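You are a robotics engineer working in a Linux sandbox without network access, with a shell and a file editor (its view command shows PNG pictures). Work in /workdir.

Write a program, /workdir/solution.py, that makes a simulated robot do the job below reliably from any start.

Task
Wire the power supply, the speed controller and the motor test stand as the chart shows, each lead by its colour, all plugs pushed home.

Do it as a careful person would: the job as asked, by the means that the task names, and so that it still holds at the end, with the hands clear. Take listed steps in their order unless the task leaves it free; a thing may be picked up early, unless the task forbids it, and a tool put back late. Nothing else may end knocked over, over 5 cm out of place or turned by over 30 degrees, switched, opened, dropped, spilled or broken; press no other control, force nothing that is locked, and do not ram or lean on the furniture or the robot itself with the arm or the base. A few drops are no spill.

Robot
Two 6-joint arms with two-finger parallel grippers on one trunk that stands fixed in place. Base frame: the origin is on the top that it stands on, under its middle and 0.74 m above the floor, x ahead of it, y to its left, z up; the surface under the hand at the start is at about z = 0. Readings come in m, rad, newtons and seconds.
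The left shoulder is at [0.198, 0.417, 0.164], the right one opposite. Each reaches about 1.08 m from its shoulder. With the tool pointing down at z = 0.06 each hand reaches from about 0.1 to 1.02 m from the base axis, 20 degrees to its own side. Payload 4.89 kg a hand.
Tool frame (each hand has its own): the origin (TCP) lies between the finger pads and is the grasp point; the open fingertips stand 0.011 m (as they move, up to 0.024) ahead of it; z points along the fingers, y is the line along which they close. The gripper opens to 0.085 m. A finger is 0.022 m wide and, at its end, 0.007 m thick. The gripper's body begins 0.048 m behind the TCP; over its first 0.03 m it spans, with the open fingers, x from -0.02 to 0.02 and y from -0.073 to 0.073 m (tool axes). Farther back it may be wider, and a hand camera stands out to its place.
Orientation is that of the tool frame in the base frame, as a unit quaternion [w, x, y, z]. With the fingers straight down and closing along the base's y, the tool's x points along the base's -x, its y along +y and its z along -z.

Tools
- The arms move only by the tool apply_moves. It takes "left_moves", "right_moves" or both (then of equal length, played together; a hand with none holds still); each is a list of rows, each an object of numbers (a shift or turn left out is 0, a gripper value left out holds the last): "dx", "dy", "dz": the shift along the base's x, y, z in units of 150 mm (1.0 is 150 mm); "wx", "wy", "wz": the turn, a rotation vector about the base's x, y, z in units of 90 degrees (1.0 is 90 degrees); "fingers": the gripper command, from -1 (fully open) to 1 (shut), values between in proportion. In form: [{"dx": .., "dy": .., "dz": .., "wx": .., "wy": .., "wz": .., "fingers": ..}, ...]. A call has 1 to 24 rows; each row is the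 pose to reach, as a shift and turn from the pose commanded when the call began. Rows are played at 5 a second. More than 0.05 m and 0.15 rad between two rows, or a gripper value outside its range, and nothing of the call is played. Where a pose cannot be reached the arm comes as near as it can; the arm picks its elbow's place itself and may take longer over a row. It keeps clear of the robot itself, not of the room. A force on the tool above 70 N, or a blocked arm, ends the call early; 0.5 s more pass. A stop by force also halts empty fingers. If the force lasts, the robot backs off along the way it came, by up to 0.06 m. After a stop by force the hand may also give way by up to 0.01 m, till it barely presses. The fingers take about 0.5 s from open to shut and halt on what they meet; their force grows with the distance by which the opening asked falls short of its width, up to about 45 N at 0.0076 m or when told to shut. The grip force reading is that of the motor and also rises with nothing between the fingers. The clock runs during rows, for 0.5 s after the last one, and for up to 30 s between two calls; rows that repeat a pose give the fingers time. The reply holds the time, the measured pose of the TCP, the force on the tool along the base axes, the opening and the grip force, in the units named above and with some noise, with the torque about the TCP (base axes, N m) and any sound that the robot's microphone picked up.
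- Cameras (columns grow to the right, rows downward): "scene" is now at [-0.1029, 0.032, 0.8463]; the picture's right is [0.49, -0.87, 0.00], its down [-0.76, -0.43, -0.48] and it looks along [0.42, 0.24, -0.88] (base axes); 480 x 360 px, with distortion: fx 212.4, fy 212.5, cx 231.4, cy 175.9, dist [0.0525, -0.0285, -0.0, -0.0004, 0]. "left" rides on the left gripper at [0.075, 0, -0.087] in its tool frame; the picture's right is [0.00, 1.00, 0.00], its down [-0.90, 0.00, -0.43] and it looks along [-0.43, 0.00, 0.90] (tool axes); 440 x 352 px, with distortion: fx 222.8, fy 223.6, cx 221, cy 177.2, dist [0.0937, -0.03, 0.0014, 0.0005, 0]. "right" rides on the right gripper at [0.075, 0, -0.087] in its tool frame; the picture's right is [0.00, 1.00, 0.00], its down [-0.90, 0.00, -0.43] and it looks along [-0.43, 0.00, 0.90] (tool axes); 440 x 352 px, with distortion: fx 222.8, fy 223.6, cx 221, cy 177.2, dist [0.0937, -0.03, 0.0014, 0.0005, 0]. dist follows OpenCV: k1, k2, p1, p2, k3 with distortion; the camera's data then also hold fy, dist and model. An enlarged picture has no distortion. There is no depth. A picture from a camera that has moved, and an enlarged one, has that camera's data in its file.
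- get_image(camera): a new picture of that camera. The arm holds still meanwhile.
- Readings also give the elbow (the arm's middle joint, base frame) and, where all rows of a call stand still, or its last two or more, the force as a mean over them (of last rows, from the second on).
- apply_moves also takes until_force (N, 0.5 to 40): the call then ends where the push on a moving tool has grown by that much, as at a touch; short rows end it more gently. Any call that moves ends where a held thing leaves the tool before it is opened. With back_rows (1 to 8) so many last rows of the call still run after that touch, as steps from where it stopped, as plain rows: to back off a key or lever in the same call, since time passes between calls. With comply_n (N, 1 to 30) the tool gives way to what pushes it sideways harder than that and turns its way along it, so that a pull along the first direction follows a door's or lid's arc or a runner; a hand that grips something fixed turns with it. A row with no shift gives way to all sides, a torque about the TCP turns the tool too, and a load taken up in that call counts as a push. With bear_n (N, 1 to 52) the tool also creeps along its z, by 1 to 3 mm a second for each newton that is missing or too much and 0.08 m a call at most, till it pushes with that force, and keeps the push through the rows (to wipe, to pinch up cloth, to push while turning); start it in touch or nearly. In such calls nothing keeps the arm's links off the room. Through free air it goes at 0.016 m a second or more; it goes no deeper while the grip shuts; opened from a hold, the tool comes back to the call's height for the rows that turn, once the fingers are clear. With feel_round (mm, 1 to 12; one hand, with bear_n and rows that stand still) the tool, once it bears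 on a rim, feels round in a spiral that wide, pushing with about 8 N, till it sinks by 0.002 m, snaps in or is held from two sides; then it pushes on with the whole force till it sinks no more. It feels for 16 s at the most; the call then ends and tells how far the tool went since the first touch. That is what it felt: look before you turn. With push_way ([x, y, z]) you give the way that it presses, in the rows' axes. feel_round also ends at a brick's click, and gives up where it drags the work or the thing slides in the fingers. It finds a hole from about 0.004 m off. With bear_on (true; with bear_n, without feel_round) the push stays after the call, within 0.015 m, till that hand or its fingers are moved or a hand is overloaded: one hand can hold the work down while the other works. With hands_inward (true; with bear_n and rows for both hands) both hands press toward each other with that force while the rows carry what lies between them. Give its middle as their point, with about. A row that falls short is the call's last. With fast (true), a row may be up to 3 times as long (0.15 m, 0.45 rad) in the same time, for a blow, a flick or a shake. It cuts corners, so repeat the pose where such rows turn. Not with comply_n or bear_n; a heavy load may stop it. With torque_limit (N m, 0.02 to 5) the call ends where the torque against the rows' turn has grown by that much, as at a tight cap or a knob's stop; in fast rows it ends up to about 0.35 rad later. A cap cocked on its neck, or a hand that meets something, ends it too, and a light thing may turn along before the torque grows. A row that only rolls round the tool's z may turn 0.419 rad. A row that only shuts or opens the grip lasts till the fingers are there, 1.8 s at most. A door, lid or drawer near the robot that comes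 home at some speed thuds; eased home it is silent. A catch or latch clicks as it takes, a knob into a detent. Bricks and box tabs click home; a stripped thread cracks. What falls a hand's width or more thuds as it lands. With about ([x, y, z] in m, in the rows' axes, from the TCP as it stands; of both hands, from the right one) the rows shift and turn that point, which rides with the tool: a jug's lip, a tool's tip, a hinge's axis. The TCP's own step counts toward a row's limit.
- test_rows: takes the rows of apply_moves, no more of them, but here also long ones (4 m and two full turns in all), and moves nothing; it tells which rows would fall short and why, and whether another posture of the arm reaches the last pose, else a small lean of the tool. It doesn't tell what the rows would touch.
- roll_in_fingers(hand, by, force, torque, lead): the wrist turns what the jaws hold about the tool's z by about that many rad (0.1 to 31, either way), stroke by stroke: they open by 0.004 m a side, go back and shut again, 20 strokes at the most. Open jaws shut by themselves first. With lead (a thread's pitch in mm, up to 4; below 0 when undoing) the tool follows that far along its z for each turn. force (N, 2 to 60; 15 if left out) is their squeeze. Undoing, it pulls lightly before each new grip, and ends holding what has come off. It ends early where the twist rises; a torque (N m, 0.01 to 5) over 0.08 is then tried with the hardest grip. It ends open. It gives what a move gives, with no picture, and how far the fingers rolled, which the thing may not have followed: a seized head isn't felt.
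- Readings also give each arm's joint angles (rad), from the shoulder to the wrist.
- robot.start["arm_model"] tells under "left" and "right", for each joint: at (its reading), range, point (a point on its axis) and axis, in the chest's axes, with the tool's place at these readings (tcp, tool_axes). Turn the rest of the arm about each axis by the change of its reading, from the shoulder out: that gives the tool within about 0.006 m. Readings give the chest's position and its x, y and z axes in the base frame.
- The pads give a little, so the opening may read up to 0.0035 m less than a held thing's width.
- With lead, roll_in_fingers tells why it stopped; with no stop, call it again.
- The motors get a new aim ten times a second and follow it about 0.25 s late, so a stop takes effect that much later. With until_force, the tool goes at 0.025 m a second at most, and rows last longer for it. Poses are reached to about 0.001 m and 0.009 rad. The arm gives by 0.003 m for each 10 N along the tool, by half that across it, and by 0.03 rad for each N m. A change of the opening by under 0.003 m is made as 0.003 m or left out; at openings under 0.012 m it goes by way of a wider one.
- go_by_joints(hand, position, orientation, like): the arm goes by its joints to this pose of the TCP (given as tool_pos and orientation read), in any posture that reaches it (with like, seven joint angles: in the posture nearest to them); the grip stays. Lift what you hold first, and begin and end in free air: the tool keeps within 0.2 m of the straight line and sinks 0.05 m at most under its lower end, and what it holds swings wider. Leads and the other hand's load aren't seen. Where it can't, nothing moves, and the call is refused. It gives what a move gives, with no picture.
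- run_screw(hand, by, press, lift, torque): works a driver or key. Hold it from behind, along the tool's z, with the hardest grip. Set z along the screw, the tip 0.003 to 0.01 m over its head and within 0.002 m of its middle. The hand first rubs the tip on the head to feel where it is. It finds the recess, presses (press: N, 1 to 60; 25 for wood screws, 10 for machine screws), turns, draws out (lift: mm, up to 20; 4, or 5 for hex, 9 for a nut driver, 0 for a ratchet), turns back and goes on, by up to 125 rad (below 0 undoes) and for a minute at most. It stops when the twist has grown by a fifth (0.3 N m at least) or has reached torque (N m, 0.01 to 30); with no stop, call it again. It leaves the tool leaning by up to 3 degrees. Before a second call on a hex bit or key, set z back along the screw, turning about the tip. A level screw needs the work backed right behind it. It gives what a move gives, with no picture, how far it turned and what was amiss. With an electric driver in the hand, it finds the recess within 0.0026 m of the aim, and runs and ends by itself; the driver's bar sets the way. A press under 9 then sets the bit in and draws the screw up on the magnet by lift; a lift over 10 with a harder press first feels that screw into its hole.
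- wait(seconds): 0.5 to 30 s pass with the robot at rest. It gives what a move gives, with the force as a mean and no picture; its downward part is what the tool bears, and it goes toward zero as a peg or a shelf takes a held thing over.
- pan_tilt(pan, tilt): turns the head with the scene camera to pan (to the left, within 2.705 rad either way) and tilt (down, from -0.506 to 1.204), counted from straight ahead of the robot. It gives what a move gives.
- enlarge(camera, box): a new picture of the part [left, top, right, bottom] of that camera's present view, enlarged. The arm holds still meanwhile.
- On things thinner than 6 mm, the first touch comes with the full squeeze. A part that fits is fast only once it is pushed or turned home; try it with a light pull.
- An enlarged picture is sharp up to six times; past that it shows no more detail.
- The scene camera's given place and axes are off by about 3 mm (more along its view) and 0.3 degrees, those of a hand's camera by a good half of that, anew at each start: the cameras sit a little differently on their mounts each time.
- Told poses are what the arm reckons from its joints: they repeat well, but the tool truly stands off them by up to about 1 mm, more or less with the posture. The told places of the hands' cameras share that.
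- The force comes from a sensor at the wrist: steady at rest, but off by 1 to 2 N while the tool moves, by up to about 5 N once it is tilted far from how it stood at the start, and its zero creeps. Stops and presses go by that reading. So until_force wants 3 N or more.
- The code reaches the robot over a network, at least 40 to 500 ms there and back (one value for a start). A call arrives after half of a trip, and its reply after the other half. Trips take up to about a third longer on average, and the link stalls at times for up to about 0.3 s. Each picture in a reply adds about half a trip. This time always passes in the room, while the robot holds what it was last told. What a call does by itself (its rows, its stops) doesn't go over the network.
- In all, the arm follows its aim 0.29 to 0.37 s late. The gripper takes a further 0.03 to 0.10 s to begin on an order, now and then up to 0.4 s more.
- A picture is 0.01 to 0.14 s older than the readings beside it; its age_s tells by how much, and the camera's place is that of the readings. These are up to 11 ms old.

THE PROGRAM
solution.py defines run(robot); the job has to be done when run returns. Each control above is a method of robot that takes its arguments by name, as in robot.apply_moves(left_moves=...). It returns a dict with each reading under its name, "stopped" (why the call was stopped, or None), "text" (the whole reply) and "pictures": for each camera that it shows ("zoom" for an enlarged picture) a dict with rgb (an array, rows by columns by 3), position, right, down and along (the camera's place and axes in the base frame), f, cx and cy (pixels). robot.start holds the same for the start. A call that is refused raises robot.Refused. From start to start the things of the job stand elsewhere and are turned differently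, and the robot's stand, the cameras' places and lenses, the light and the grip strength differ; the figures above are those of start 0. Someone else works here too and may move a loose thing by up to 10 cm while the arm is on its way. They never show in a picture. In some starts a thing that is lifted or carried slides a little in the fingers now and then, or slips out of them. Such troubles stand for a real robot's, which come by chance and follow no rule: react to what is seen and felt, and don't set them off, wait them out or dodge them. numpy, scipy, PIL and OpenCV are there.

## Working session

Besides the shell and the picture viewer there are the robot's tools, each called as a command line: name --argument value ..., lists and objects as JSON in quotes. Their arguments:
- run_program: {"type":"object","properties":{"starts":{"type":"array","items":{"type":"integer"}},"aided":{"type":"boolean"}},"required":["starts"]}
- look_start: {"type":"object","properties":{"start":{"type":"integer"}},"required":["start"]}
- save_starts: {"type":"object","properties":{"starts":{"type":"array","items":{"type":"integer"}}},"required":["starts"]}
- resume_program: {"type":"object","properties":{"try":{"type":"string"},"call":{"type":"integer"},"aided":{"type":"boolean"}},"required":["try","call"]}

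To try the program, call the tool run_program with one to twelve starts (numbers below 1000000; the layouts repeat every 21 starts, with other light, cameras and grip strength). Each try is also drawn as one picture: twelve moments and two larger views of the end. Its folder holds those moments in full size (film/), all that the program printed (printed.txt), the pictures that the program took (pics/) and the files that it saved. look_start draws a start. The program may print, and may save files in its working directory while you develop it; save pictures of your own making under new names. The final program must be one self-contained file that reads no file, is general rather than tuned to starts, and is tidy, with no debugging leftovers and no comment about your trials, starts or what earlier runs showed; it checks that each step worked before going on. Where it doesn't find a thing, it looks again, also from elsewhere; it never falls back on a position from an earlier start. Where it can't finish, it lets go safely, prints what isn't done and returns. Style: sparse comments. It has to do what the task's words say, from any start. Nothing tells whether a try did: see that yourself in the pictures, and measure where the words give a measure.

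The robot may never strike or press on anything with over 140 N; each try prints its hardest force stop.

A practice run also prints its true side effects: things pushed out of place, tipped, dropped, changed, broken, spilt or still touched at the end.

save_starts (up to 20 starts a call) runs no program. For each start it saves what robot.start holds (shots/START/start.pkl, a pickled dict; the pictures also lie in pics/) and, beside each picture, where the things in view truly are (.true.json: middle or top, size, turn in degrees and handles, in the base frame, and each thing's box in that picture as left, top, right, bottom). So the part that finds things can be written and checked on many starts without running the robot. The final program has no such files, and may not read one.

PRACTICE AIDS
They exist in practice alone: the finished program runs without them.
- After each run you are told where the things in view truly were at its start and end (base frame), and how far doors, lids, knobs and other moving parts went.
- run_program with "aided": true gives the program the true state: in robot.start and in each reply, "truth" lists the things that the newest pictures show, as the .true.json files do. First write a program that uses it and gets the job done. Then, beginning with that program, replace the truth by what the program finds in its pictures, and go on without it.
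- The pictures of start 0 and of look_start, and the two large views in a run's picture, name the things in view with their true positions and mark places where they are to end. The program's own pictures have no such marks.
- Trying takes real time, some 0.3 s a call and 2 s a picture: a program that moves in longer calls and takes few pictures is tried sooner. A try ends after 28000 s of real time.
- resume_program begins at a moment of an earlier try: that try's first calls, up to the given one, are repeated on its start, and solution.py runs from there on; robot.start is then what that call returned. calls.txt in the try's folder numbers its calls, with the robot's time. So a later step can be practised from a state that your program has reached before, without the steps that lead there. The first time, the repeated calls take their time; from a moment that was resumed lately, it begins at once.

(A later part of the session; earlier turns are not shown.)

run_program --starts '[0,2,3,4,5,7,8,10,11,12,14,19]' --aided true

```text
start 0: the program ran to its end; ended at 25 s after 27 calls; force stops 0; side effects: none; picture: runs/008_start0/film.png
truly, at the start (base frame, m): red test lead middle [0.369, 0.22, 0.005]; red banana plug middle [0.25, 0.292, 0.009], turned 25.0 degrees; red banana plug middle [0.386, 0.062, 0.006], turned -14.0 degrees; black test lead middle [0.33, 0.615, 0.003]; black banana plug middle [0.334, 0.789, 0.006], turned 0.0 degrees; yellow test lead middle [0.299, 0.137, 0.003]; yellow banana plug middle [0.299, 0.311, 0.006], turned 1.0 degrees; yellow banana plug middle [0.299, -0.037, 0.006], turned 179.0 degrees; blue test lead middle [0.375, 0.374, 0.003]; blue banana plug middle [0.375, 0.548, 0.006], turned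 -1.0 degrees; blue banana plug middle [0.405, 0.208, 0.006], turned -153.0 degrees; white test lead middle [0.401, 0.516, 0.003]; white banana plug middle [0.387, 0.689, 0.006], turned 7.0 degrees; white banana plug middle [0.415, 0.342, 0.006], turned 153.0 degrees; retract box middle [0.255, 1.005, 0.016], turned -90.0 degrees; receiver box middle [0.205, 1.12, 0.012], turned -90.0 degrees
truly, at the end (base frame, m): red test lead middle [0.369, 0.22, 0.005]; red banana plug middle [0.25, 0.292, 0.009], turned 25.0 degrees; red banana plug middle [0.386, 0.062, 0.006], turned -14.0 degrees; black test lead middle [0.33, 0.615, 0.003]; black banana plug middle [0.326, 0.441, 0.006], turned 1.0 degrees; yellow test lead middle [0.299, 0.137, 0.003]; yellow banana plug middle [0.299, 0.311, 0.006], turned 1.0 degrees; yellow banana plug middle [0.299, -0.037, 0.006], turned 179.0 degrees; blue test lead middle [0.375, 0.374, 0.003]; blue banana plug middle [0.375, 0.548, 0.006], turned -1.0 degrees; blue banana plug middle [0.405, 0.208, 0.006], turned -153.0 degrees; white test lead middle [0.401, 0.516, 0.003]; white banana plug middle [0.415, 0.342, 0.006], turned 153.0 degrees
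right t=4.5 real 9.2 at [ 0.3495 -0.3596  0.62  ] err [-0.5  0.4  0. ] [ 0.34 -0.11  0.  ] F [-0.2, 0.1, 0.0] w 0.0851 0.0 j -0.271 -0.271
left t=8.4 real 13.5 at [0.4003 0.3002 0.4126] err [-0.4  0.2  0. ] [ 0.21 -0.08 -0.15] F [-0.4, 1.0, 1.4] w 0.0851 0.1 j -0.031 -0.031
ctrl [0.26845794 0.43829314 0.04      ]
left t=11.0 real 8.5 at [0.3499 0.2704 0.4143] err [-0.3  0.4  0.4] [-0.11 -0.04 -0.02] F [-0.2, -0.2, -0.7] w 0.0851 0.0 j 0.072 0.068
left t=14.8 real 12.3 at [0.4367 0.726  0.3324] err [-0.2  0.5 -0.2] [-0.08  0.05 -0.11] F [-0.2, 1.2, 1.7] w 0.0851 0.0 j -0.885 -0.426
left t=18.7 real 7.7 at [0.4402 0.438  0.3323] err [-0.5 -0.3 -0.3] [-0.02 -0.19 -0.11] F [0.1, 1.4, 1.1] w 0.0851 0.2 j -0.332 -0.316
left t=23.5 real 7.2 at [0.4366 0.1215 0.3324] err [-0.3  0.4 -0.2] [ 0.37 -0.02 -0.17] F [-0.2, 1.7, 1.0] w 0.0851 0.0 j 0.398 -0.037

start 2: the program ran to its end; ended at 26 s after 27 calls; force stops 0; side effects: none; picture: runs/008_start2/film.png
truly, at the start (base frame, m): red test lead middle [0.324, 0.011, 0.003]; red banana plug middle [0.365, 0.181, 0.006], turned -15.0 degrees; red banana plug middle [0.274, -0.156, 0.006], turned -23.0 degrees; black test lead middle [0.291, 0.596, 0.003]; black banana plug middle [0.28, 0.769, 0.006], turned 5.0 degrees; black banana plug middle [0.302, 0.422, 0.006], turned 6.0 degrees; yellow test lead middle [0.244, 0.183, 0.02]; yellow banana plug middle [0.296, 0.341, 0.006], turned 178.0 degrees; yellow banana plug middle [0.127, 0.075, 0.008], turned -54.0 degrees; blue test lead middle [0.415, 0.279, 0.003]; blue banana plug middle [0.418, 0.453, 0.006], turned 1.0 degrees; blue banana plug middle [0.412, 0.105, 0.006], turned 1.0 degrees; white test lead middle [0.339, 0.588, 0.003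]; white banana plug middle [0.339, 0.762, 0.006], turned 2.0 degrees; white banana plug middle [0.34, 0.414, 0.006], turned 3.0 degrees; retract box middle [0.255, 0.905, 0.016], turned -90.0 degrees
truly, at the end (base frame, m): red test lead middle [0.324, 0.011, 0.003]; red banana plug middle [0.365, 0.181, 0.006], turned -15.0 degrees; red banana plug middle [0.274, -0.156, 0.006], turned -23.0 degrees; black banana plug middle [0.302, 0.422, 0.006], turned 6.0 degrees; yellow test lead middle [0.244, 0.183, 0.02]; yellow banana plug middle [0.296, 0.341, 0.006], turned 178.0 degrees; yellow banana plug middle [0.127, 0.075, 0.008], turned -54.0 degrees; blue test lead middle [0.415, 0.279, 0.003]; blue banana plug middle [0.412, 0.105, 0.006], turned 1.0 degrees; white test lead middle [0.339, 0.588, 0.003]; white banana plug middle [0.34, 0.414, 0.006], turned 3.0 degrees; wiring chart middle [0.56, 0.26, 0.133], turned -84.0 degrees
right t=4.5 real 10.1 at [ 0.3497 -0.3601  0.6194] err [-0.3 -0.1 -0.6] [ 0.23 -0.11  0.  ] F [0.5, 0.7, 0.4] w 0.0851 0.0 j -0.271 -0.271
left t=8.0 real 10.8 at [0.4005 0.2994 0.4124] err [-0.2 -0.6 -0.2] [ 0.04 -0.08  0.23] F [-0.4, -0.2, -0.8] w 0.0851 0.1 j -0.031 -0.028
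ctrl [0.26915003 0.29732725 0.04      ]
left t=10.7 real 8.2 at [0.35   0.2701 0.4139] err [-0.2  0.1  0. ] [ 0.02 -0.04 -0.11] F [0.6, -0.4, 0.9] w 0.0851 0.0 j 0.075 0.07
left t=14.1 real 7.7 at [0.4368 0.5846 0.3325] err [-0.1  0.1 -0.1] [0.07 0.08 0.09] F [-0.6, -0.5, -0.8] w 0.0851 0.0 j -0.689 -0.237
left t=18.4 real 6.8 at [0.4409 0.2967 0.3326] err [ 0.2 -0.6  0. ] [-0.04  0.04 -0.23] F [-0.2, -0.1, -1.2] w 0.0851 0.0 j -0.023 -0.024
left t=23.6 real 6.9 at [ 0.4361 -0.0202  0.3325] err [-0.8 -0.3 -0.1] [-0.15  0.21 -0.07] F [-0.1, 0.5, -1.1] w 0.0851 0.1 j 0.604 0.155

start 3: the program ran to its end; ended at 20 s after 27 calls; force stops 0; side effects: none; picture: runs/008_start3/film.png
truly, at the start (base frame, m): red test lead middle [0.405, 0.114, 0.003]; red banana plug middle [0.363, 0.283, 0.006], turned 11.0 degrees; red banana plug middle [0.448, -0.054, 0.006], turned -167.0 degrees; black test lead middle [0.298, 0.591, 0.003]; black banana plug middle [0.289, 0.764, 0.006], turned 4.0 degrees; black banana plug middle [0.307, 0.417, 0.006], turned 5.0 degrees; yellow test lead middle [0.301, 0.137, 0.003]; blue test lead middle [0.403, 0.381, 0.003]; blue banana plug middle [0.391, 0.217, 0.006], turned 18.0 degrees; white test lead middle [0.399, 0.574, 0.003]; white banana plug middle [0.422, 0.747, 0.006], turned -6.0 degrees; white banana plug middle [0.381, 0.402, 0.006], turned -2.0 degrees; wiring chart middle [0.556, 0.287, 0.133], turned -98.0 degrees; retract box middle [0.255, 0.955, 0.016], turned -90.0 degrees; spinner box middle [0.115, 1.07, 0.021], turned -90.0 degrees; receiver box middle [0.205, 1.07, 0.012], turned -90.0 degrees
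truly, at the end (base frame, m): red test lead middle [0.405, 0.114, 0.003]; red banana plug middle [0.363, 0.283, 0.006], turned 11.0 degrees; red banana plug middle [0.448, -0.054, 0.006], turned -167.0 degrees; black test lead middle [0.298, 0.591, 0.003]; black banana plug middle [0.307, 0.417, 0.006], turned 5.0 degrees; yellow test lead middle [0.301, 0.137, 0.003]; yellow banana plug middle [0.298, 0.311, 0.006], turned 2.0 degrees; yellow banana plug middle [0.304, -0.037, 0.006], turned 177.0 degrees; blue test lead middle [0.403, 0.381, 0.003]; blue banana plug middle [0.391, 0.217, 0.006], turned 18.0 degrees; white test lead middle [0.399, 0.574, 0.003]; white banana plug middle [0.381, 0.402, 0.006], turned -2.0 degrees; wiring chart middle [0.556, 0.287, 0.133], turned -98.0 degrees
right t=4.5 real 11.0 at [ 0.3494 -0.3596  0.6198] err [-0.6  0.4 -0.2] [ 0.34 -0.11  0.  ] F [-1.0, 0.6, 0.1] w 0.0853 0.1 j -0.269 -0.269
left t=7.8 real 10.4 at [0.4001 0.2995 0.413 ] err [-0.6 -0.5  0.4] [0.02 0.15 0.11] F [1.3, 0.2, -1.0] w 0.0853 0.0 j -0.033 -0.03
ctrl [0.26684424 0.32969603 0.04      ]
left t=10.1 real 6.5 at [0.3505 0.2697 0.4144] err [ 0.3 -0.3  0.5] [-0.06 -0.04  0.34] F [-0.2, -0.2, -0.2] w 0.0853 0.1 j 0.079 0.079
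left t=12.9 real 9.0 at [0.437  0.6175 0.333 ] err [0.1 0.6 0.4] [0.09 0.08 0.2 ] F [1.1, -0.1, -0.9] w 0.0853 0.0 j -0.742 -0.284
left t=15.7 real 7.1 at [0.4403 0.3295 0.3327] err [-0.4 -0.2  0.1] [-0.09 -0.19  0.13] F [1.1, -0.6, -0.9] w 0.0853 0.0 j -0.096 -0.089
left t=19.1 real 8.4 at [0.4365 0.0122 0.332 ] err [-0.4 -0.3 -0.6] [0.11 0.16 0.11] F [1.0, -0.5, -1.5] w 0.0853 0.0 j 0.562 0.122

start 4: the program ran to its end; ended at 31 s after 27 calls; force stops 0; side effects: none; picture: runs/008_start4/film.png
truly, at the start (base frame, m): red test lead middle [0.415, 0.159, 0.003]; red banana plug middle [0.415, 0.332, 0.006], turned 1.0 degrees; red banana plug middle [0.414, -0.015, 0.006], turned 120.0 degrees; black test lead middle [0.377, 0.62, 0.003]; black banana plug middle [0.428, 0.786, 0.006], turned -15.0 degrees; black banana plug middle [0.327, 0.453, 0.006], turned -14.0 degrees; yellow test lead middle [0.324, 0.158, 0.003]; yellow banana plug middle [0.331, 0.332, 0.006], turned -1.0 degrees; yellow banana plug middle [0.317, -0.016, 0.006], turned 173.0 degrees; blue test lead middle [0.396, 0.364, 0.003]; blue banana plug middle [0.382, 0.536, 0.006], turned 11.0 degrees; blue banana plug middle [0.406, 0.191, 0.006], turned 82.0 degrees; white test lead middle [0.376, 0.619, 0.003]; white banana plug middle [0.385, 0.792, 0.006], turned -2.0 degrees; white banana plug middle [0.368, 0.445, 0.006], turned -1.0 degrees; retract box middle [0.255, 1.005, 0.016], turned -90.0 degrees
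truly, at the end (base frame, m): red test lead middle [0.415, 0.159, 0.003]; red banana plug middle [0.415, 0.332, 0.006], turned 1.0 degrees; red banana plug middle [0.414, -0.015, 0.006], turned 120.0 degrees; black test lead middle [0.377, 0.62, 0.003]; black banana plug middle [0.327, 0.453, 0.006], turned -14.0 degrees; yellow test lead middle [0.324, 0.158, 0.003]; yellow banana plug middle [0.331, 0.332, 0.006], turned -1.0 degrees; yellow banana plug middle [0.317, -0.016, 0.006], turned 173.0 degrees; blue test lead middle [0.396, 0.364, 0.003]; blue banana plug middle [0.382, 0.536, 0.006], turned 11.0 degrees; blue banana plug middle [0.406, 0.191, 0.006], turned 82.0 degrees; white test lead middle [0.376, 0.619, 0.003]; white banana plug middle [0.368, 0.445, 0.006], turned -1.0 degrees; wiring chart middle [0.55, 0.339, 0.133], turned -95.0 degrees
right t=4.6 real 8.3 at [ 0.3499 -0.3601  0.62  ] err [-0.1 -0.1  0. ] [ 0.23 -0.11  0.  ] F [-0.2, 0.2, -0.2] w 0.0852 0.1 j -0.269 -0.271
left t=8.6 real 13.1 at [0.4003 0.3001 0.4126] err [-0.4  0.1  0. ] [0.13 0.04 0.09] F [-1.0, -1.5, 0.6] w 0.0852 0.0 j -0.033 -0.028
ctrl [0.26618195 0.48414896 0.04      ]
left t=11.5 real 6.7 at [0.3499 0.2703 0.4139] err [-0.3  0.3  0. ] [-0.13 -0.28  0.09] F [0.8, 1.7, -1.1] w 0.0852 0.1 j 0.073 0.073
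left t=16.1 real 9.5 at [0.4371 0.7713 0.3325] err [ 0.2 -0.1 -0.1] [-0.2  -0.12 -0.33] F [-0.6, -0.9, 0.9] w 0.0852 0.0 j -0.935 -0.48
left t=21.1 real 6.9 at [0.441  0.484  0.3326] err [ 0.3 -0.1  0. ] [ 0.02 -0.3   0.11] F [-0.1, -0.5, 0.7] w 0.0852 0.0 j -0.429 -0.405
left t=27.7 real 6.5 at [0.4368 0.1668 0.3322] err [-0.1 -0.1 -0.4] [-0.05  0.07  0.02] F [-0.4, 0.0, 0.0] w 0.0852 0.1 j 0.314 -0.115

start 5: the program ran to its end; ended at 24 s after 27 calls; force stops 0; side effects: none; picture: runs/008_start5/film.png
truly, at the start (base frame, m): red test lead middle [0.377, 0.148, 0.003]; red banana plug middle [0.374, 0.321, 0.006], turned 2.0 degrees; red banana plug middle [0.38, -0.026, 0.006], turned 4.0 degrees; black test lead middle [0.287, 0.639, 0.003]; black banana plug middle [0.273, 0.813, 0.006], turned 6.0 degrees; black banana plug middle [0.301, 0.466, 0.006], turned 7.0 degrees; yellow test lead middle [0.324, 0.197, 0.003]; yellow banana plug middle [0.311, 0.37, 0.006], turned 5.0 degrees; yellow banana plug middle [0.337, 0.023, 0.006], turned 180.0 degrees; blue test lead middle [0.399, 0.372, 0.003]; blue banana plug middle [0.399, 0.547, 0.006], turned 2.0 degrees; blue banana plug middle [0.4, 0.199, 0.006], turned 2.0 degrees; white test lead middle [0.405, 0.595, 0.003]; white banana plug middle [0.437, 0.766, 0.006], turned -9.0 degrees; white banana plug middle [0.374, 0.424, 0.006], turned -8.0 degrees; retract box middle [0.255, 1.005, 0.016], turned -90.0 degrees
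truly, at the end (base frame, m): red test lead middle [0.377, 0.148, 0.003]; red banana plug middle [0.374, 0.321, 0.006], turned 2.0 degrees; red banana plug middle [0.38, -0.026, 0.006], turned 4.0 degrees; black test lead middle [0.287, 0.639, 0.003]; black banana plug middle [0.273, 0.813, 0.006], turned 6.0 degrees; black banana plug middle [0.301, 0.466, 0.006], turned 7.0 degrees; yellow test lead middle [0.324, 0.197, 0.003]; yellow banana plug middle [0.311, 0.37, 0.006], turned 5.0 degrees; yellow banana plug middle [0.337, 0.023, 0.006], turned 180.0 degrees; blue test lead middle [0.399, 0.372, 0.003]; blue banana plug middle [0.399, 0.547, 0.006], turned 2.0 degrees; blue banana plug middle [0.4, 0.199, 0.006], turned 2.0 degrees; white test lead middle [0.405, 0.595, 0.003]; white banana plug middle [0.437, 0.766, 0.006], turned -9.0 degrees; white banana plug middle [0.374, 0.424, 0.006], turned -8.0 degrees; wiring chart middle [0.572, 0.304, 0.133], turned -103.0 degrees
right t=4.3 real 8.4 at [ 0.3497 -0.3603  0.62  ] err [-0.3 -0.3  0. ] [ 0.34 -0.11  0.  ] F [0.6, 0.1, -1.3] w 0.0853 0.2 j -0.272 -0.272
left t=8.0 real 9.9 at [0.4005 0.3002 0.4126] err [-0.2  0.2  0. ] [ 0.32 -0.19 -0.17] F [-0.5, 0.0, 0.4] w 0.0853 0.1 j -0.03 -0.03
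ctrl [0.2654709  0.35910243 0.04      ]
left t=10.5 real 5.6 at [0.3501 0.2701 0.4141] err [-0.1  0.1  0.2] [-0.23 -0.15 -0.04] F [0.0, 0.2, 0.1] w 0.0853 0.0 j 0.072 0.066
left t=14.0 real 7.0 at [0.4366 0.647  0.3322] err [-0.3  0.7 -0.4] [-0.04 -0.06  0.01] F [-0.9, -0.1, 0.1] w 0.0853 0.0 j -0.785 -0.33
left t=17.9 real 5.0 at [0.4407 0.359  0.3322] err [-0.  -0.1 -0.4] [0.   0.04 0.  ] F [-0.9, 0.9, 0.8] w 0.0853 0.0 j -0.159 -0.15
left t=22.6 real 4.8 at [0.4364 0.0418 0.3328] err [-0.5 -0.1  0.2] [-0.06 -0.06  0.15] F [-0.8, 1.1, 1.0] w 0.0853 0.0 j 0.52 0.082

start 7: the program ran to its end; ended at 17 s after 27 calls; force stops 0; side effects: none; picture: runs/008_start7/film.png
truly, at the start (base frame, m): red test lead middle [0.373, -0.017, 0.003]; red banana plug middle [0.37, 0.157, 0.006], turned 2.0 degrees; red banana plug middle [0.376, -0.191, 0.006], turned 4.0 degrees; black test lead middle [0.308, 0.459, 0.003]; black banana plug middle [0.321, 0.627, 0.006], turned 9.0 degrees; black banana plug middle [0.303, 0.292, 0.006], turned -174.0 degrees; yellow test lead middle [0.321, -0.067, 0.003]; yellow banana plug middle [0.305, 0.107, 0.006], turned 6.0 degrees; yellow banana plug middle [0.338, -0.24, 0.006], turned -179.0 degrees; blue test lead middle [0.404, 0.203, 0.003]; blue banana plug middle [0.392, 0.376, 0.006], turned 6.0 degrees; blue banana plug middle [0.417, 0.029, 0.006], turned 6.0 degrees; white test lead middle [0.313, 0.389, 0.004]; white banana plug middle [0.329, 0.216, 0.006], turned -174.0 degrees; wiring chart middle [0.551, 0.311, 0.133], turned -85.0 degrees
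truly, at the end (base frame, m): red test lead middle [0.373, -0.017, 0.003]; red banana plug middle [0.37, 0.157, 0.006], turned 2.0 degrees; red banana plug middle [0.376, -0.191, 0.006], turned 4.0 degrees; black test lead middle [0.308, 0.459, 0.003]; black banana plug middle [0.321, 0.627, 0.006], turned 9.0 degrees; black banana plug middle [0.303, 0.292, 0.006], turned -174.0 degrees; yellow test lead middle [0.321, -0.067, 0.003]; yellow banana plug middle [0.305, 0.107, 0.006], turned 6.0 degrees; yellow banana plug middle [0.338, -0.24, 0.006], turned -179.0 degrees; blue test lead middle [0.404, 0.203, 0.003]; blue banana plug middle [0.392, 0.376, 0.006], turned 6.0 degrees; blue banana plug middle [0.417, 0.029, 0.006], turned 6.0 degrees; white test lead middle [0.313, 0.389, 0.004]; white banana plug middle [0.329, 0.216, 0.006], turned -174.0 degrees
right t=4.3 real 8.2 at [ 0.3492 -0.3594  0.6197] err [-0.8  0.6 -0.3] [0.11 0.   0.  ] F [-0.3, -0.3, -0.3] w 0.0853 0.1 j -0.265 -0.267
left t=6.8 real 6.3 at [0.4005 0.3001 0.4121] err [-0.2  0.1 -0.5] [ 0.07 -0.3  -0.25] F [-0.3, 0.9, -0.6] w 0.0853 0.1 j -0.031 -0.033
ctrl [0.26112118 0.16909186 0.04      ]
left t=8.9 real 5.6 at [0.3501 0.2702 0.4144] err [-0.1  0.2  0.5] [ 0.13 -0.04 -0.09] F [0.1, -0.5, 0.2] w 0.0853 0.1 j 0.075 0.068
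left t=11.4 real 5.8 at [0.4368 0.4564 0.3327] err [-0.1  0.1  0.1] [ 0.09 -0.03  0.1 ] F [0.6, 0.4, -1.3] w 0.0853 0.0 j -0.454 -0.016
left t=13.9 real 5.1 at [0.4407 0.169  0.332 ] err [-0.  -0.1 -0.6] [0.13 0.04 0.09] F [0.2, 0.8, -0.9] w 0.0853 0.1 j 0.239 0.227
left t=16.9 real 5.3 at [ 0.4366 -0.1478  0.3322] err [-0.3  0.3 -0.4] [-0.19 -0.15  0.16] F [-0.3, 0.4, -1.2] w 0.0853 0.0 j 0.749 0.297

start 8: the program ran to its end; ended at 18 s after 27 calls; force stops 0; side effects: none; picture: runs/008_start8/film.png
truly, at the start (base frame, m): red test lead middle [0.405, -0.195, 0.003]; red banana plug middle [0.431, -0.023, 0.006], turned -7.0 degrees; red banana plug middle [0.378, -0.367, 0.006], turned -6.0 degrees; black test lead middle [0.298, 0.26, 0.003]; black banana plug middle [0.296, 0.434, 0.006], turned 2.0 degrees; black banana plug middle [0.3, 0.087, 0.006], turned 3.0 degrees; yellow test lead middle [0.333, -0.21, 0.003]; yellow banana plug middle [0.37, -0.04, 0.006], turned -11.0 degrees; blue test lead middle [0.408, 0.044, 0.003]; blue banana plug middle [0.412, 0.218, 0.006], turned 1.0 degrees; blue banana plug middle [0.405, -0.13, 0.006], turned 1.0 degrees; white test lead middle [0.332, 0.157, 0.003]; white banana plug middle [0.357, 0.329, 0.006], turned -7.0 degrees; white banana plug middle [0.307, -0.015, 0.006], turned -6.0 degrees; wiring chart middle [0.603, 0.123, 0.133], turned -85.0 degrees
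truly, at the end (base frame, m): red test lead middle [0.405, -0.195, 0.003]; red banana plug middle [0.431, -0.023, 0.006], turned -7.0 degrees; red banana plug middle [0.378, -0.367, 0.006], turned -6.0 degrees; black test lead middle [0.298, 0.26, 0.003]; black banana plug middle [0.296, 0.434, 0.006], turned 2.0 degrees; black banana plug middle [0.3, 0.087, 0.006], turned 3.0 degrees; yellow test lead middle [0.333, -0.21, 0.003]; yellow banana plug middle [0.37, -0.04, 0.006], turned -11.0 degrees; yellow banana plug middle [0.295, -0.38, 0.006], turned 164.0 degrees; blue test lead middle [0.408, 0.044, 0.003]; blue banana plug middle [0.412, 0.218, 0.006], turned 1.0 degrees; blue banana plug middle [0.405, -0.13, 0.006], turned 1.0 degrees; white test lead middle [0.332, 0.157, 0.003]; white banana plug middle [0.357, 0.329, 0.006], turned -7.0 degrees; white banana plug middle [0.307, -0.015, 0.006], turned -6.0 degrees; wiring chart middle [0.603, 0.123, 0.133], turned -85.0 degrees
right t=3.9 real 7.6 at [ 0.3497 -0.3596  0.6195] err [-0.3  0.4 -0.5] [ 0.11 -0.23  0.  ] F [-0.2, -0.2, -0.8] w 0.0853 0.1 j -0.267 -0.267
left t=5.7 real 4.7 at [0.4007 0.2997 0.413 ] err [-0.  -0.3  0.4] [ 0.02 -0.19  0.11] F [-0.7, 0.1, -0.7] w 0.0853 0.1 j -0.033 -0.03
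ctrl [0.22816118 0.03150614 0.04      ]
left t=8.1 real 5.7 at [0.3504 0.27   0.4138] err [ 0.2  0.  -0.1] [-0.13 -0.15  0.09] F [1.3, 0.0, -0.4] w 0.0853 0.1 j 0.075 0.072
left t=10.8 real 6.0 at [0.437  0.3183 0.3322] err [ 0.1 -0.4 -0.4] [-0.15 -0.08  0.02] F [-1.3, 0.3, -0.2] w 0.0853 0.0 j -0.154 0.267
left t=13.7 real 5.4 at [0.4402 0.0314 0.3323] err [-0.5 -0.1 -0.3] [ 0.09 -0.08 -0.13] F [-0.8, 0.9, -0.4] w 0.0853 0.0 j 0.476 0.449
   TEXT ['left hand out of reach, approached as far as the arm can: row 6 (row 6: joint 3 at its end (1 is at the shoulder); short by 0.024 m and 0.035 rad)']
   STOP None
left t=16.8 real 4.8 at [ 0.4363 -0.2166  0.331 ] err [-0.6 69.1 -1.6] [-0.19 -0.44  5.25] F [-0.5, 1.0, -0.2] w 0.0853 0.1 j 0.805 0.438

start 10: the program ran to its end; ended at 21 s after 27 calls; force stops 0; side effects: none; picture: runs/008_start10/film.png
truly, at the start (base frame, m): red test lead middle [0.449, 0.034, 0.003]; red banana plug middle [0.429, 0.206, 0.006], turned 8.0 degrees; red banana plug middle [0.469, -0.139, 0.006], turned 10.0 degrees; black test lead middle [0.4, 0.467, 0.003]; black banana plug middle [0.467, 0.624, 0.006], turned -13.0 degrees; black banana plug middle [0.326, 0.313, 0.006], turned 8.0 degrees; yellow test lead middle [0.32, 0.056, 0.003]; yellow banana plug middle [0.316, 0.23, 0.006], turned 2.0 degrees; yellow banana plug middle [0.323, -0.118, 0.006], turned 177.0 degrees; blue test lead middle [0.434, 0.276, 0.003]; blue banana plug middle [0.444, 0.45, 0.006], turned -1.0 degrees; blue banana plug middle [0.424, 0.103, 0.006], turned 4.0 degrees; white test lead middle [0.34, 0.487, 0.005]; white banana plug middle [0.348, 0.658, 0.006], turned 170.0 degrees; white banana plug middle [0.363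, 0.314, 0.006], turned 9.0 degrees; wiring chart middle [0.595, 0.314, 0.133], turned -82.0 degrees
truly, at the end (base frame, m): red test lead middle [0.449, 0.034, 0.003]; red banana plug middle [0.429, 0.206, 0.006], turned 8.0 degrees; red banana plug middle [0.469, -0.139, 0.006], turned 10.0 degrees; black test lead middle [0.4, 0.467, 0.003]; black banana plug middle [0.467, 0.624, 0.006], turned -13.0 degrees; black banana plug middle [0.326, 0.313, 0.006], turned 8.0 degrees; yellow test lead middle [0.32, 0.056, 0.003]; yellow banana plug middle [0.316, 0.23, 0.006], turned 2.0 degrees; yellow banana plug middle [0.323, -0.118, 0.006], turned 177.0 degrees; blue test lead middle [0.434, 0.276, 0.003]; blue banana plug middle [0.424, 0.103, 0.006], turned 4.0 degrees; white test lead middle [0.34, 0.487, 0.005]; white banana plug middle [0.348, 0.658, 0.006], turned 170.0 degrees; white banana plug middle [0.363, 0.314, 0.006], turned 9.0 degrees; wiring chart middle [0.595, 0.314, 0.133], turned -82.0 degrees
right t=4.4 real 7.8 at [ 0.3495 -0.3596  0.6196] err [-0.5  0.4 -0.4] [ 0.34 -0.11 -0.  ] F [-0.1, 0.7, -0.5] w 0.0852 0.0 j -0.269 -0.271
left t=6.4 real 5.8 at [0.3999 0.2998 0.4129] err [-0.8 -0.2  0.3] [-0.04  0.04 -0.23] F [0.4, 0.9, -0.6] w 0.0852 0.0 j -0.031 -0.033
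ctrl [0.26043638 0.29677564 0.04      ]
left t=8.9 real 5.8 at [0.3504 0.2703 0.4145] err [0.2 0.3 0.6] [-0.11  0.08 -0.02] F [0.7, -0.8, 0.9] w 0.0852 0.0 j 0.072 0.068
left t=11.8 real 6.1 at [0.4365 0.5841 0.3326] err [-0.4  0.1  0. ] [ 0.06 -0.06 -0.15] F [0.0, 0.0, -0.6] w 0.0852 0.0 j -0.689 -0.241
left t=15.3 real 5.5 at [0.44   0.2963 0.3325] err [-0.7 -0.5 -0.1] [0.13 0.04 0.09] F [-0.3, 0.9, -0.3] w 0.0852 0.0 j -0.023 -0.019
left t=19.7 real 6.2 at [ 0.4369 -0.021   0.3323] err [-0.  -0.6 -0.3] [-0.15  0.21 -0.07] F [0.0, 0.9, -0.7] w 0.0852 0.1 j 0.606 0.157

start 11: the program ran to its end; ended at 26 s after 27 calls; force stops 0; side effects: none; picture: runs/008_start11/film.png
truly, at the start (base frame, m): red test lead middle [0.328, -0.085, 0.003]; red banana plug middle [0.353, 0.087, 0.006], turned -7.0 degrees; red banana plug middle [0.303, -0.258, 0.006], turned -5.0 degrees; black test lead middle [0.281, 0.493, 0.003]; black banana plug middle [0.236, 0.66, 0.006], turned 21.0 degrees; black banana plug middle [0.322, 0.324, 0.006], turned 16.0 degrees; yellow test lead middle [0.333, 0.073, 0.003]; yellow banana plug middle [0.33, 0.247, 0.006], turned 1.0 degrees; yellow banana plug middle [0.334, -0.101, 0.006], turned 179.0 degrees; blue test lead middle [0.391, 0.209, 0.003]; blue banana plug middle [0.395, 0.383, 0.006], turned 0.0 degrees; blue banana plug middle [0.387, 0.035, 0.006], turned 1.0 degrees; white test lead middle [0.381, 0.409, 0.003]; white banana plug middle [0.377, 0.583, 0.006], turned 3.0 degrees; white banana plug middle [0.385, 0.236, 0.006], turned 4.0 degrees; wiring chart middle [0.543, 0.276, 0.133], turned -88.0 degrees
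truly, at the end (base frame, m): red test lead middle [0.328, -0.085, 0.003]; red banana plug middle [0.353, 0.087, 0.006], turned -7.0 degrees; red banana plug middle [0.303, -0.258, 0.006], turned -5.0 degrees; black test lead middle [0.281, 0.493, 0.003]; black banana plug middle [0.236, 0.66, 0.006], turned 21.0 degrees; black banana plug middle [0.322, 0.324, 0.006], turned 16.0 degrees; yellow test lead middle [0.333, 0.073, 0.003]; yellow banana plug middle [0.33, 0.247, 0.006], turned 1.0 degrees; yellow banana plug middle [0.334, -0.101, 0.006], turned 179.0 degrees; blue test lead middle [0.391, 0.209, 0.003]; blue banana plug middle [0.387, 0.035, 0.006], turned 1.0 degrees; white test lead middle [0.381, 0.409, 0.003]; white banana plug middle [0.377, 0.583, 0.006], turned 3.0 degrees; white banana plug middle [0.385, 0.236, 0.006], turned 4.0 degrees
right t=4.6 real 10.0 at [ 0.3497 -0.3595  0.6198] err [-0.3  0.5 -0.2] [ 0.23 -0.11  0.  ] F [0.0, -0.2, 0.2] w 0.0852 0.0 j -0.267 -0.269
left t=6.6 real 5.3 at [0.4004 0.2996 0.4121] err [-0.3 -0.4 -0.5] [0.13 0.15 0.09] F [0.3, 1.1, 0.5] w 0.0852 0.1 j -0.033 -0.026
ctrl [0.26434501 0.16161854 0.04      ]
left t=9.5 real 8.7 at [0.3501 0.2698 0.414 ] err [-0.1 -0.2  0.1] [-0.04 -0.04  0.23] F [0.2, 0.4, 0.0] w 0.0852 0.1 j 0.079 0.077
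left t=13.1 real 9.5 at [0.4363 0.449  0.3318] err [-0.6  0.2 -0.8] [-0.05  0.17  0.22] F [0.1, 0.0, 0.1] w 0.0852 0.0 j -0.44 0.0
left t=17.8 real 7.1 at [0.4407 0.1609 0.3322] err [-0.  -0.7 -0.4] [-0.13  0.17 -0.09] F [0.2, 0.7, 0.3] w 0.0852 0.2 j 0.253 0.237
left t=23.8 real 6.7 at [ 0.4367 -0.1557  0.3324] err [-0.2 -0.1 -0.2] [ 0.17  0.03 -0.02] F [0.0, 0.9, 0.4] w 0.0852 0.0 j 0.756 0.302

start 12: the program ran to its end; ended at 24 s after 27 calls; force stops 0; side effects: none; picture: runs/008_start12/film.png
truly, at the start (base frame, m): red test lead middle [0.491, -0.002, 0.003]; red banana plug middle [0.464, 0.17, 0.006], turned 10.0 degrees; red banana plug middle [0.518, -0.174, 0.006], turned 12.0 degrees; black test lead middle [0.307, 0.366, 0.003]; black banana plug middle [0.318, 0.193, 0.006], turned 6.0 degrees; yellow test lead middle [0.366, -0.123, 0.003]; yellow banana plug middle [0.326, 0.046, 0.006], turned 14.0 degrees; yellow banana plug middle [0.405, -0.293, 0.006], turned -171.0 degrees; blue test lead middle [0.401, 0.231, 0.003]; blue banana plug middle [0.4, 0.405, 0.006], turned 2.0 degrees; blue banana plug middle [0.402, 0.057, 0.006], turned 2.0 degrees; white test lead middle [0.377, 0.367, 0.003]; white banana plug middle [0.361, 0.194, 0.006], turned -3.0 degrees; wiring chart middle [0.598, 0.161, 0.133], turned -87.0 degrees
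truly, at the end (base frame, m): red test lead middle [0.491, -0.002, 0.003]; red banana plug middle [0.464, 0.17, 0.006], turned 10.0 degrees; red banana plug middle [0.518, -0.174, 0.006], turned 12.0 degrees; black test lead middle [0.307, 0.366, 0.003]; black banana plug middle [0.318, 0.193, 0.006], turned 6.0 degrees; yellow test lead middle [0.366, -0.123, 0.003]; yellow banana plug middle [0.326, 0.046, 0.006], turned 14.0 degrees; yellow banana plug middle [0.405, -0.293, 0.006], turned -171.0 degrees; blue test lead middle [0.401, 0.231, 0.003]; blue banana plug middle [0.4, 0.405, 0.006], turned 2.0 degrees; blue banana plug middle [0.402, 0.057, 0.006], turned 2.0 degrees; white test lead middle [0.377, 0.367, 0.003]; white banana plug middle [0.361, 0.194, 0.006], turned -3.0 degrees
right t=4.4 real 7.3 at [ 0.3496 -0.3593  0.62  ] err [-0.4  0.7  0. ] [ 0.23 -0.23  0.  ] F [0.8, 0.3, -0.3] w 0.0851 0.1 j -0.267 -0.267
left t=6.6 real 6.4 at [0.4002 0.3005 0.4129] err [-0.5  0.5  0.3] [-0.13 -0.08 -0.09] F [0.5, 1.1, 0.7] w 0.0851 0.1 j -0.035 -0.035
ctrl [0.24474695 0.05746927 0.04      ]
left t=9.3 real 8.5 at [0.3502 0.2699 0.4145] err [-0.  -0.1  0.6] [ 0.09 -0.04  0.13] F [-0.7, -0.6, 0.2] w 0.0851 0.0 j 0.079 0.075
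left t=12.6 real 9.1 at [0.4365 0.3446 0.3326] err [-0.4 -0.1  0. ] [ 0.17 -0.04 -0.17] F [-0.1, 0.6, 0.0] w 0.0851 0.1 j -0.209 0.213
left t=16.9 real 7.6 at [0.4402 0.0576 0.3325] err [-0.5  0.1 -0.1] [-0.02  0.04 -0.11] F [-1.1, 0.8, 0.2] w 0.0851 0.2 j 0.435 0.41
   TEXT ['left hand out of reach, approached as far as the arm can: row 7 (row 7: joint 3 at its end (1 is at the shoulder); short by 0.046 m and 0.07 rad)']
   STOP None
left t=22.2 real 7.3 at [ 0.4364 -0.2133  0.332 ] err [-0.5 46.4 -0.6] [-0.33 -0.24  3.51] F [-0.7, 0.9, 0.8] w 0.0851 0.1 j 0.805 0.405

start 14: the program ran to its end; ended at 23 s after 27 calls; force stops 0; side effects: none; picture: runs/008_start14/film.png
truly, at the start (base frame, m): red test lead middle [0.358, 0.18, 0.003]; red banana plug middle [0.365, 0.354, 0.006], turned -1.0 degrees; red banana plug middle [0.35, 0.006, 0.006], turned 1.0 degrees; black test lead middle [0.305, 0.676, 0.003]; black banana plug middle [0.283, 0.848, 0.006], turned 9.0 degrees; black banana plug middle [0.327, 0.503, 0.006], turned 10.0 degrees; yellow test lead middle [0.308, 0.18, 0.003]; yellow banana plug middle [0.313, 0.354, 0.006], turned -1.0 degrees; yellow banana plug middle [0.301, 0.006, 0.006], turned 174.0 degrees; blue test lead middle [0.415, 0.456, 0.003]; blue banana plug middle [0.442, 0.628, 0.006], turned -7.0 degrees; blue banana plug middle [0.388, 0.285, 0.006], turned -7.0 degrees; white test lead middle [0.381, 0.609, 0.003]; white banana plug middle [0.396, 0.782, 0.006], turned -3.0 degrees; retract box middle [0.255, 1.005, 0.016], turned -90.0 degrees; wheel box middle [0.295, 1.12, 0.015], turned -90.0 degrees
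truly, at the end (base frame, m): red test lead middle [0.358, 0.18, 0.003]; red banana plug middle [0.365, 0.354, 0.006], turned -1.0 degrees; red banana plug middle [0.35, 0.006, 0.006], turned 1.0 degrees; black test lead middle [0.305, 0.676, 0.003]; black banana plug middle [0.327, 0.503, 0.006], turned 10.0 degrees; yellow test lead middle [0.308, 0.18, 0.003]; yellow banana plug middle [0.313, 0.354, 0.006], turned -1.0 degrees; yellow banana plug middle [0.301, 0.006, 0.006], turned 174.0 degrees; blue test lead middle [0.415, 0.456, 0.003]; blue banana plug middle [0.388, 0.285, 0.006], turned -7.0 degrees; white test lead middle [0.381, 0.609, 0.003]; white banana plug middle [0.367, 0.435, 0.006], turned -3.0 degrees; wiring chart middle [0.547, 0.298, 0.133], turned -89.0 degrees
right t=4.2 real 8.0 at [ 0.3494 -0.3595  0.6203] err [-0.6  0.5  0.3] [ 0.34 -0.11  0.  ] F [-0.5, -0.7, -0.6] w 0.0853 0.0 j -0.269 -0.269
left t=7.8 real 10.8 at [0.3999 0.3004 0.4127] err [-0.8  0.4  0.1] [ 0.21 -0.08 -0.15] F [1.1, -0.7, 0.0] w 0.0853 0.1 j -0.031 -0.031
ctrl [0.26721605 0.4020559  0.04      ]
left t=10.2 real 8.1 at [0.3503 0.2697 0.414 ] err [ 0.1 -0.3  0.1] [-0.09 -0.04 -0.13] F [-0.8, 0.1, -0.1] w 0.0853 0.1 j 0.073 0.066
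left t=13.6 real 8.3 at [0.437  0.6898 0.3316] err [ 0.1  0.5 -1. ] [-0.12  0.13 -0.25] F [1.6, -0.5, -0.8] w 0.0853 0.0 j -0.84 -0.384
left t=17.0 real 6.1 at [0.4399 0.4027 0.3323] err [-0.8  0.6 -0.3] [ 0.15 -0.08  0.21] F [1.4, -0.4, 0.1] w 0.0853 0.0 j -0.255 -0.237
left t=21.3 real 6.9 at [0.437  0.0849 0.3329] err [0.1 0.1 0.3] [0.09 0.16 0.  ] F [0.7, -0.1, -1.0] w 0.0853 0.0 j 0.456 0.017

start 19: the program ran to its end; ended at 28 s after 27 calls; force stops 0; side effects: none; picture: runs/008_start19/film.png
truly, at the start (base frame, m): red test lead middle [0.39, 0.085, 0.003]; red banana plug middle [0.366, 0.256, 0.006], turned -159.0 degrees; red banana plug middle [0.413, -0.088, 0.006], turned 8.0 degrees; black test lead middle [0.284, 0.613, 0.003]; black banana plug middle [0.272, 0.786, 0.006], turned 5.0 degrees; yellow test lead middle [0.334, 0.178, 0.003]; yellow banana plug middle [0.333, 0.351, 0.006], turned 1.0 degrees; yellow banana plug middle [0.335, 0.003, 0.006], turned 168.0 degrees; blue test lead middle [0.397, 0.278, 0.003]; blue banana plug middle [0.379, 0.105, 0.006], turned -4.0 degrees; white test lead middle [0.341, 0.613, 0.003]; white banana plug middle [0.334, 0.787, 0.006], turned 4.0 degrees; retract box middle [0.255, 0.955, 0.016], turned -90.0 degrees; wheel box middle [0.295, 1.07, 0.015], turned -90.0 degrees; receiver box middle [0.205, 1.07, 0.012], turned -90.0 degrees; spinner box middle [0.115, 1.07, 0.021], turned -90.0 degrees
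truly, at the end (base frame, m): red test lead middle [0.39, 0.085, 0.003]; red banana plug middle [0.366, 0.256, 0.006], turned -159.0 degrees; red banana plug middle [0.413, -0.088, 0.006], turned 8.0 degrees; black banana plug middle [0.296, 0.439, 0.006], turned 6.0 degrees; yellow test lead middle [0.334, 0.178, 0.003]; yellow banana plug middle [0.333, 0.351, 0.006], turned 1.0 degrees; yellow banana plug middle [0.335, 0.003, 0.006], turned 168.0 degrees; blue test lead middle [0.397, 0.278, 0.003]; blue banana plug middle [0.416, 0.451, 0.006], turned 173.0 degrees; blue banana plug middle [0.379, 0.105, 0.006], turned -4.0 degrees; white test lead middle [0.341, 0.613, 0.003]; white banana plug middle [0.349, 0.439, 0.006], turned 5.0 degrees; wiring chart middle [0.592, 0.366, 0.133], turned -80.0 degrees
right t=4.6 real 8.2 at [ 0.3491 -0.3596  0.6195] err [-0.9  0.4 -0.5] [ 0.23 -0.11  0.  ] F [0.4, 0.5, -0.4] w 0.0851 0.0 j -0.269 -0.269
left t=8.4 real 13.6 at [0.4005 0.2999 0.4128] err [-0.2 -0.1  0.2] [0.13 0.04 0.09] F [0.4, 0.6, -0.6] w 0.0851 0.1 j -0.033 -0.03
ctrl [0.26878016 0.3496454  0.04      ]
left t=11.2 real 9.2 at [0.3498 0.2701 0.4143] err [-0.4  0.1  0.4] [-0.25 -0.04  0.07] F [-0.5, -0.4, 0.5] w 0.0851 0.0 j 0.072 0.072
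left t=15.1 real 11.8 at [0.4366 0.6373 0.3319] err [-0.3  0.4 -0.7] [-0.28  0.    0.04] F [0.8, 0.2, -0.6] w 0.0851 0.1 j -0.773 -0.319
left t=19.7 real 8.4 at [0.4407 0.35   0.3323] err [-0.   0.4 -0.3] [-0.25  0.15 -0.07] F [0.6, 0.8, -0.6] w 0.0851 0.0 j -0.141 -0.134
left t=25.5 real 8.2 at [0.4369 0.0324 0.3326] err [-0. -0.  0.] [-0.01  0.16  0.16] F [0.5, 0.6, -0.3] w 0.0851 0.1 j 0.532 0.093
```

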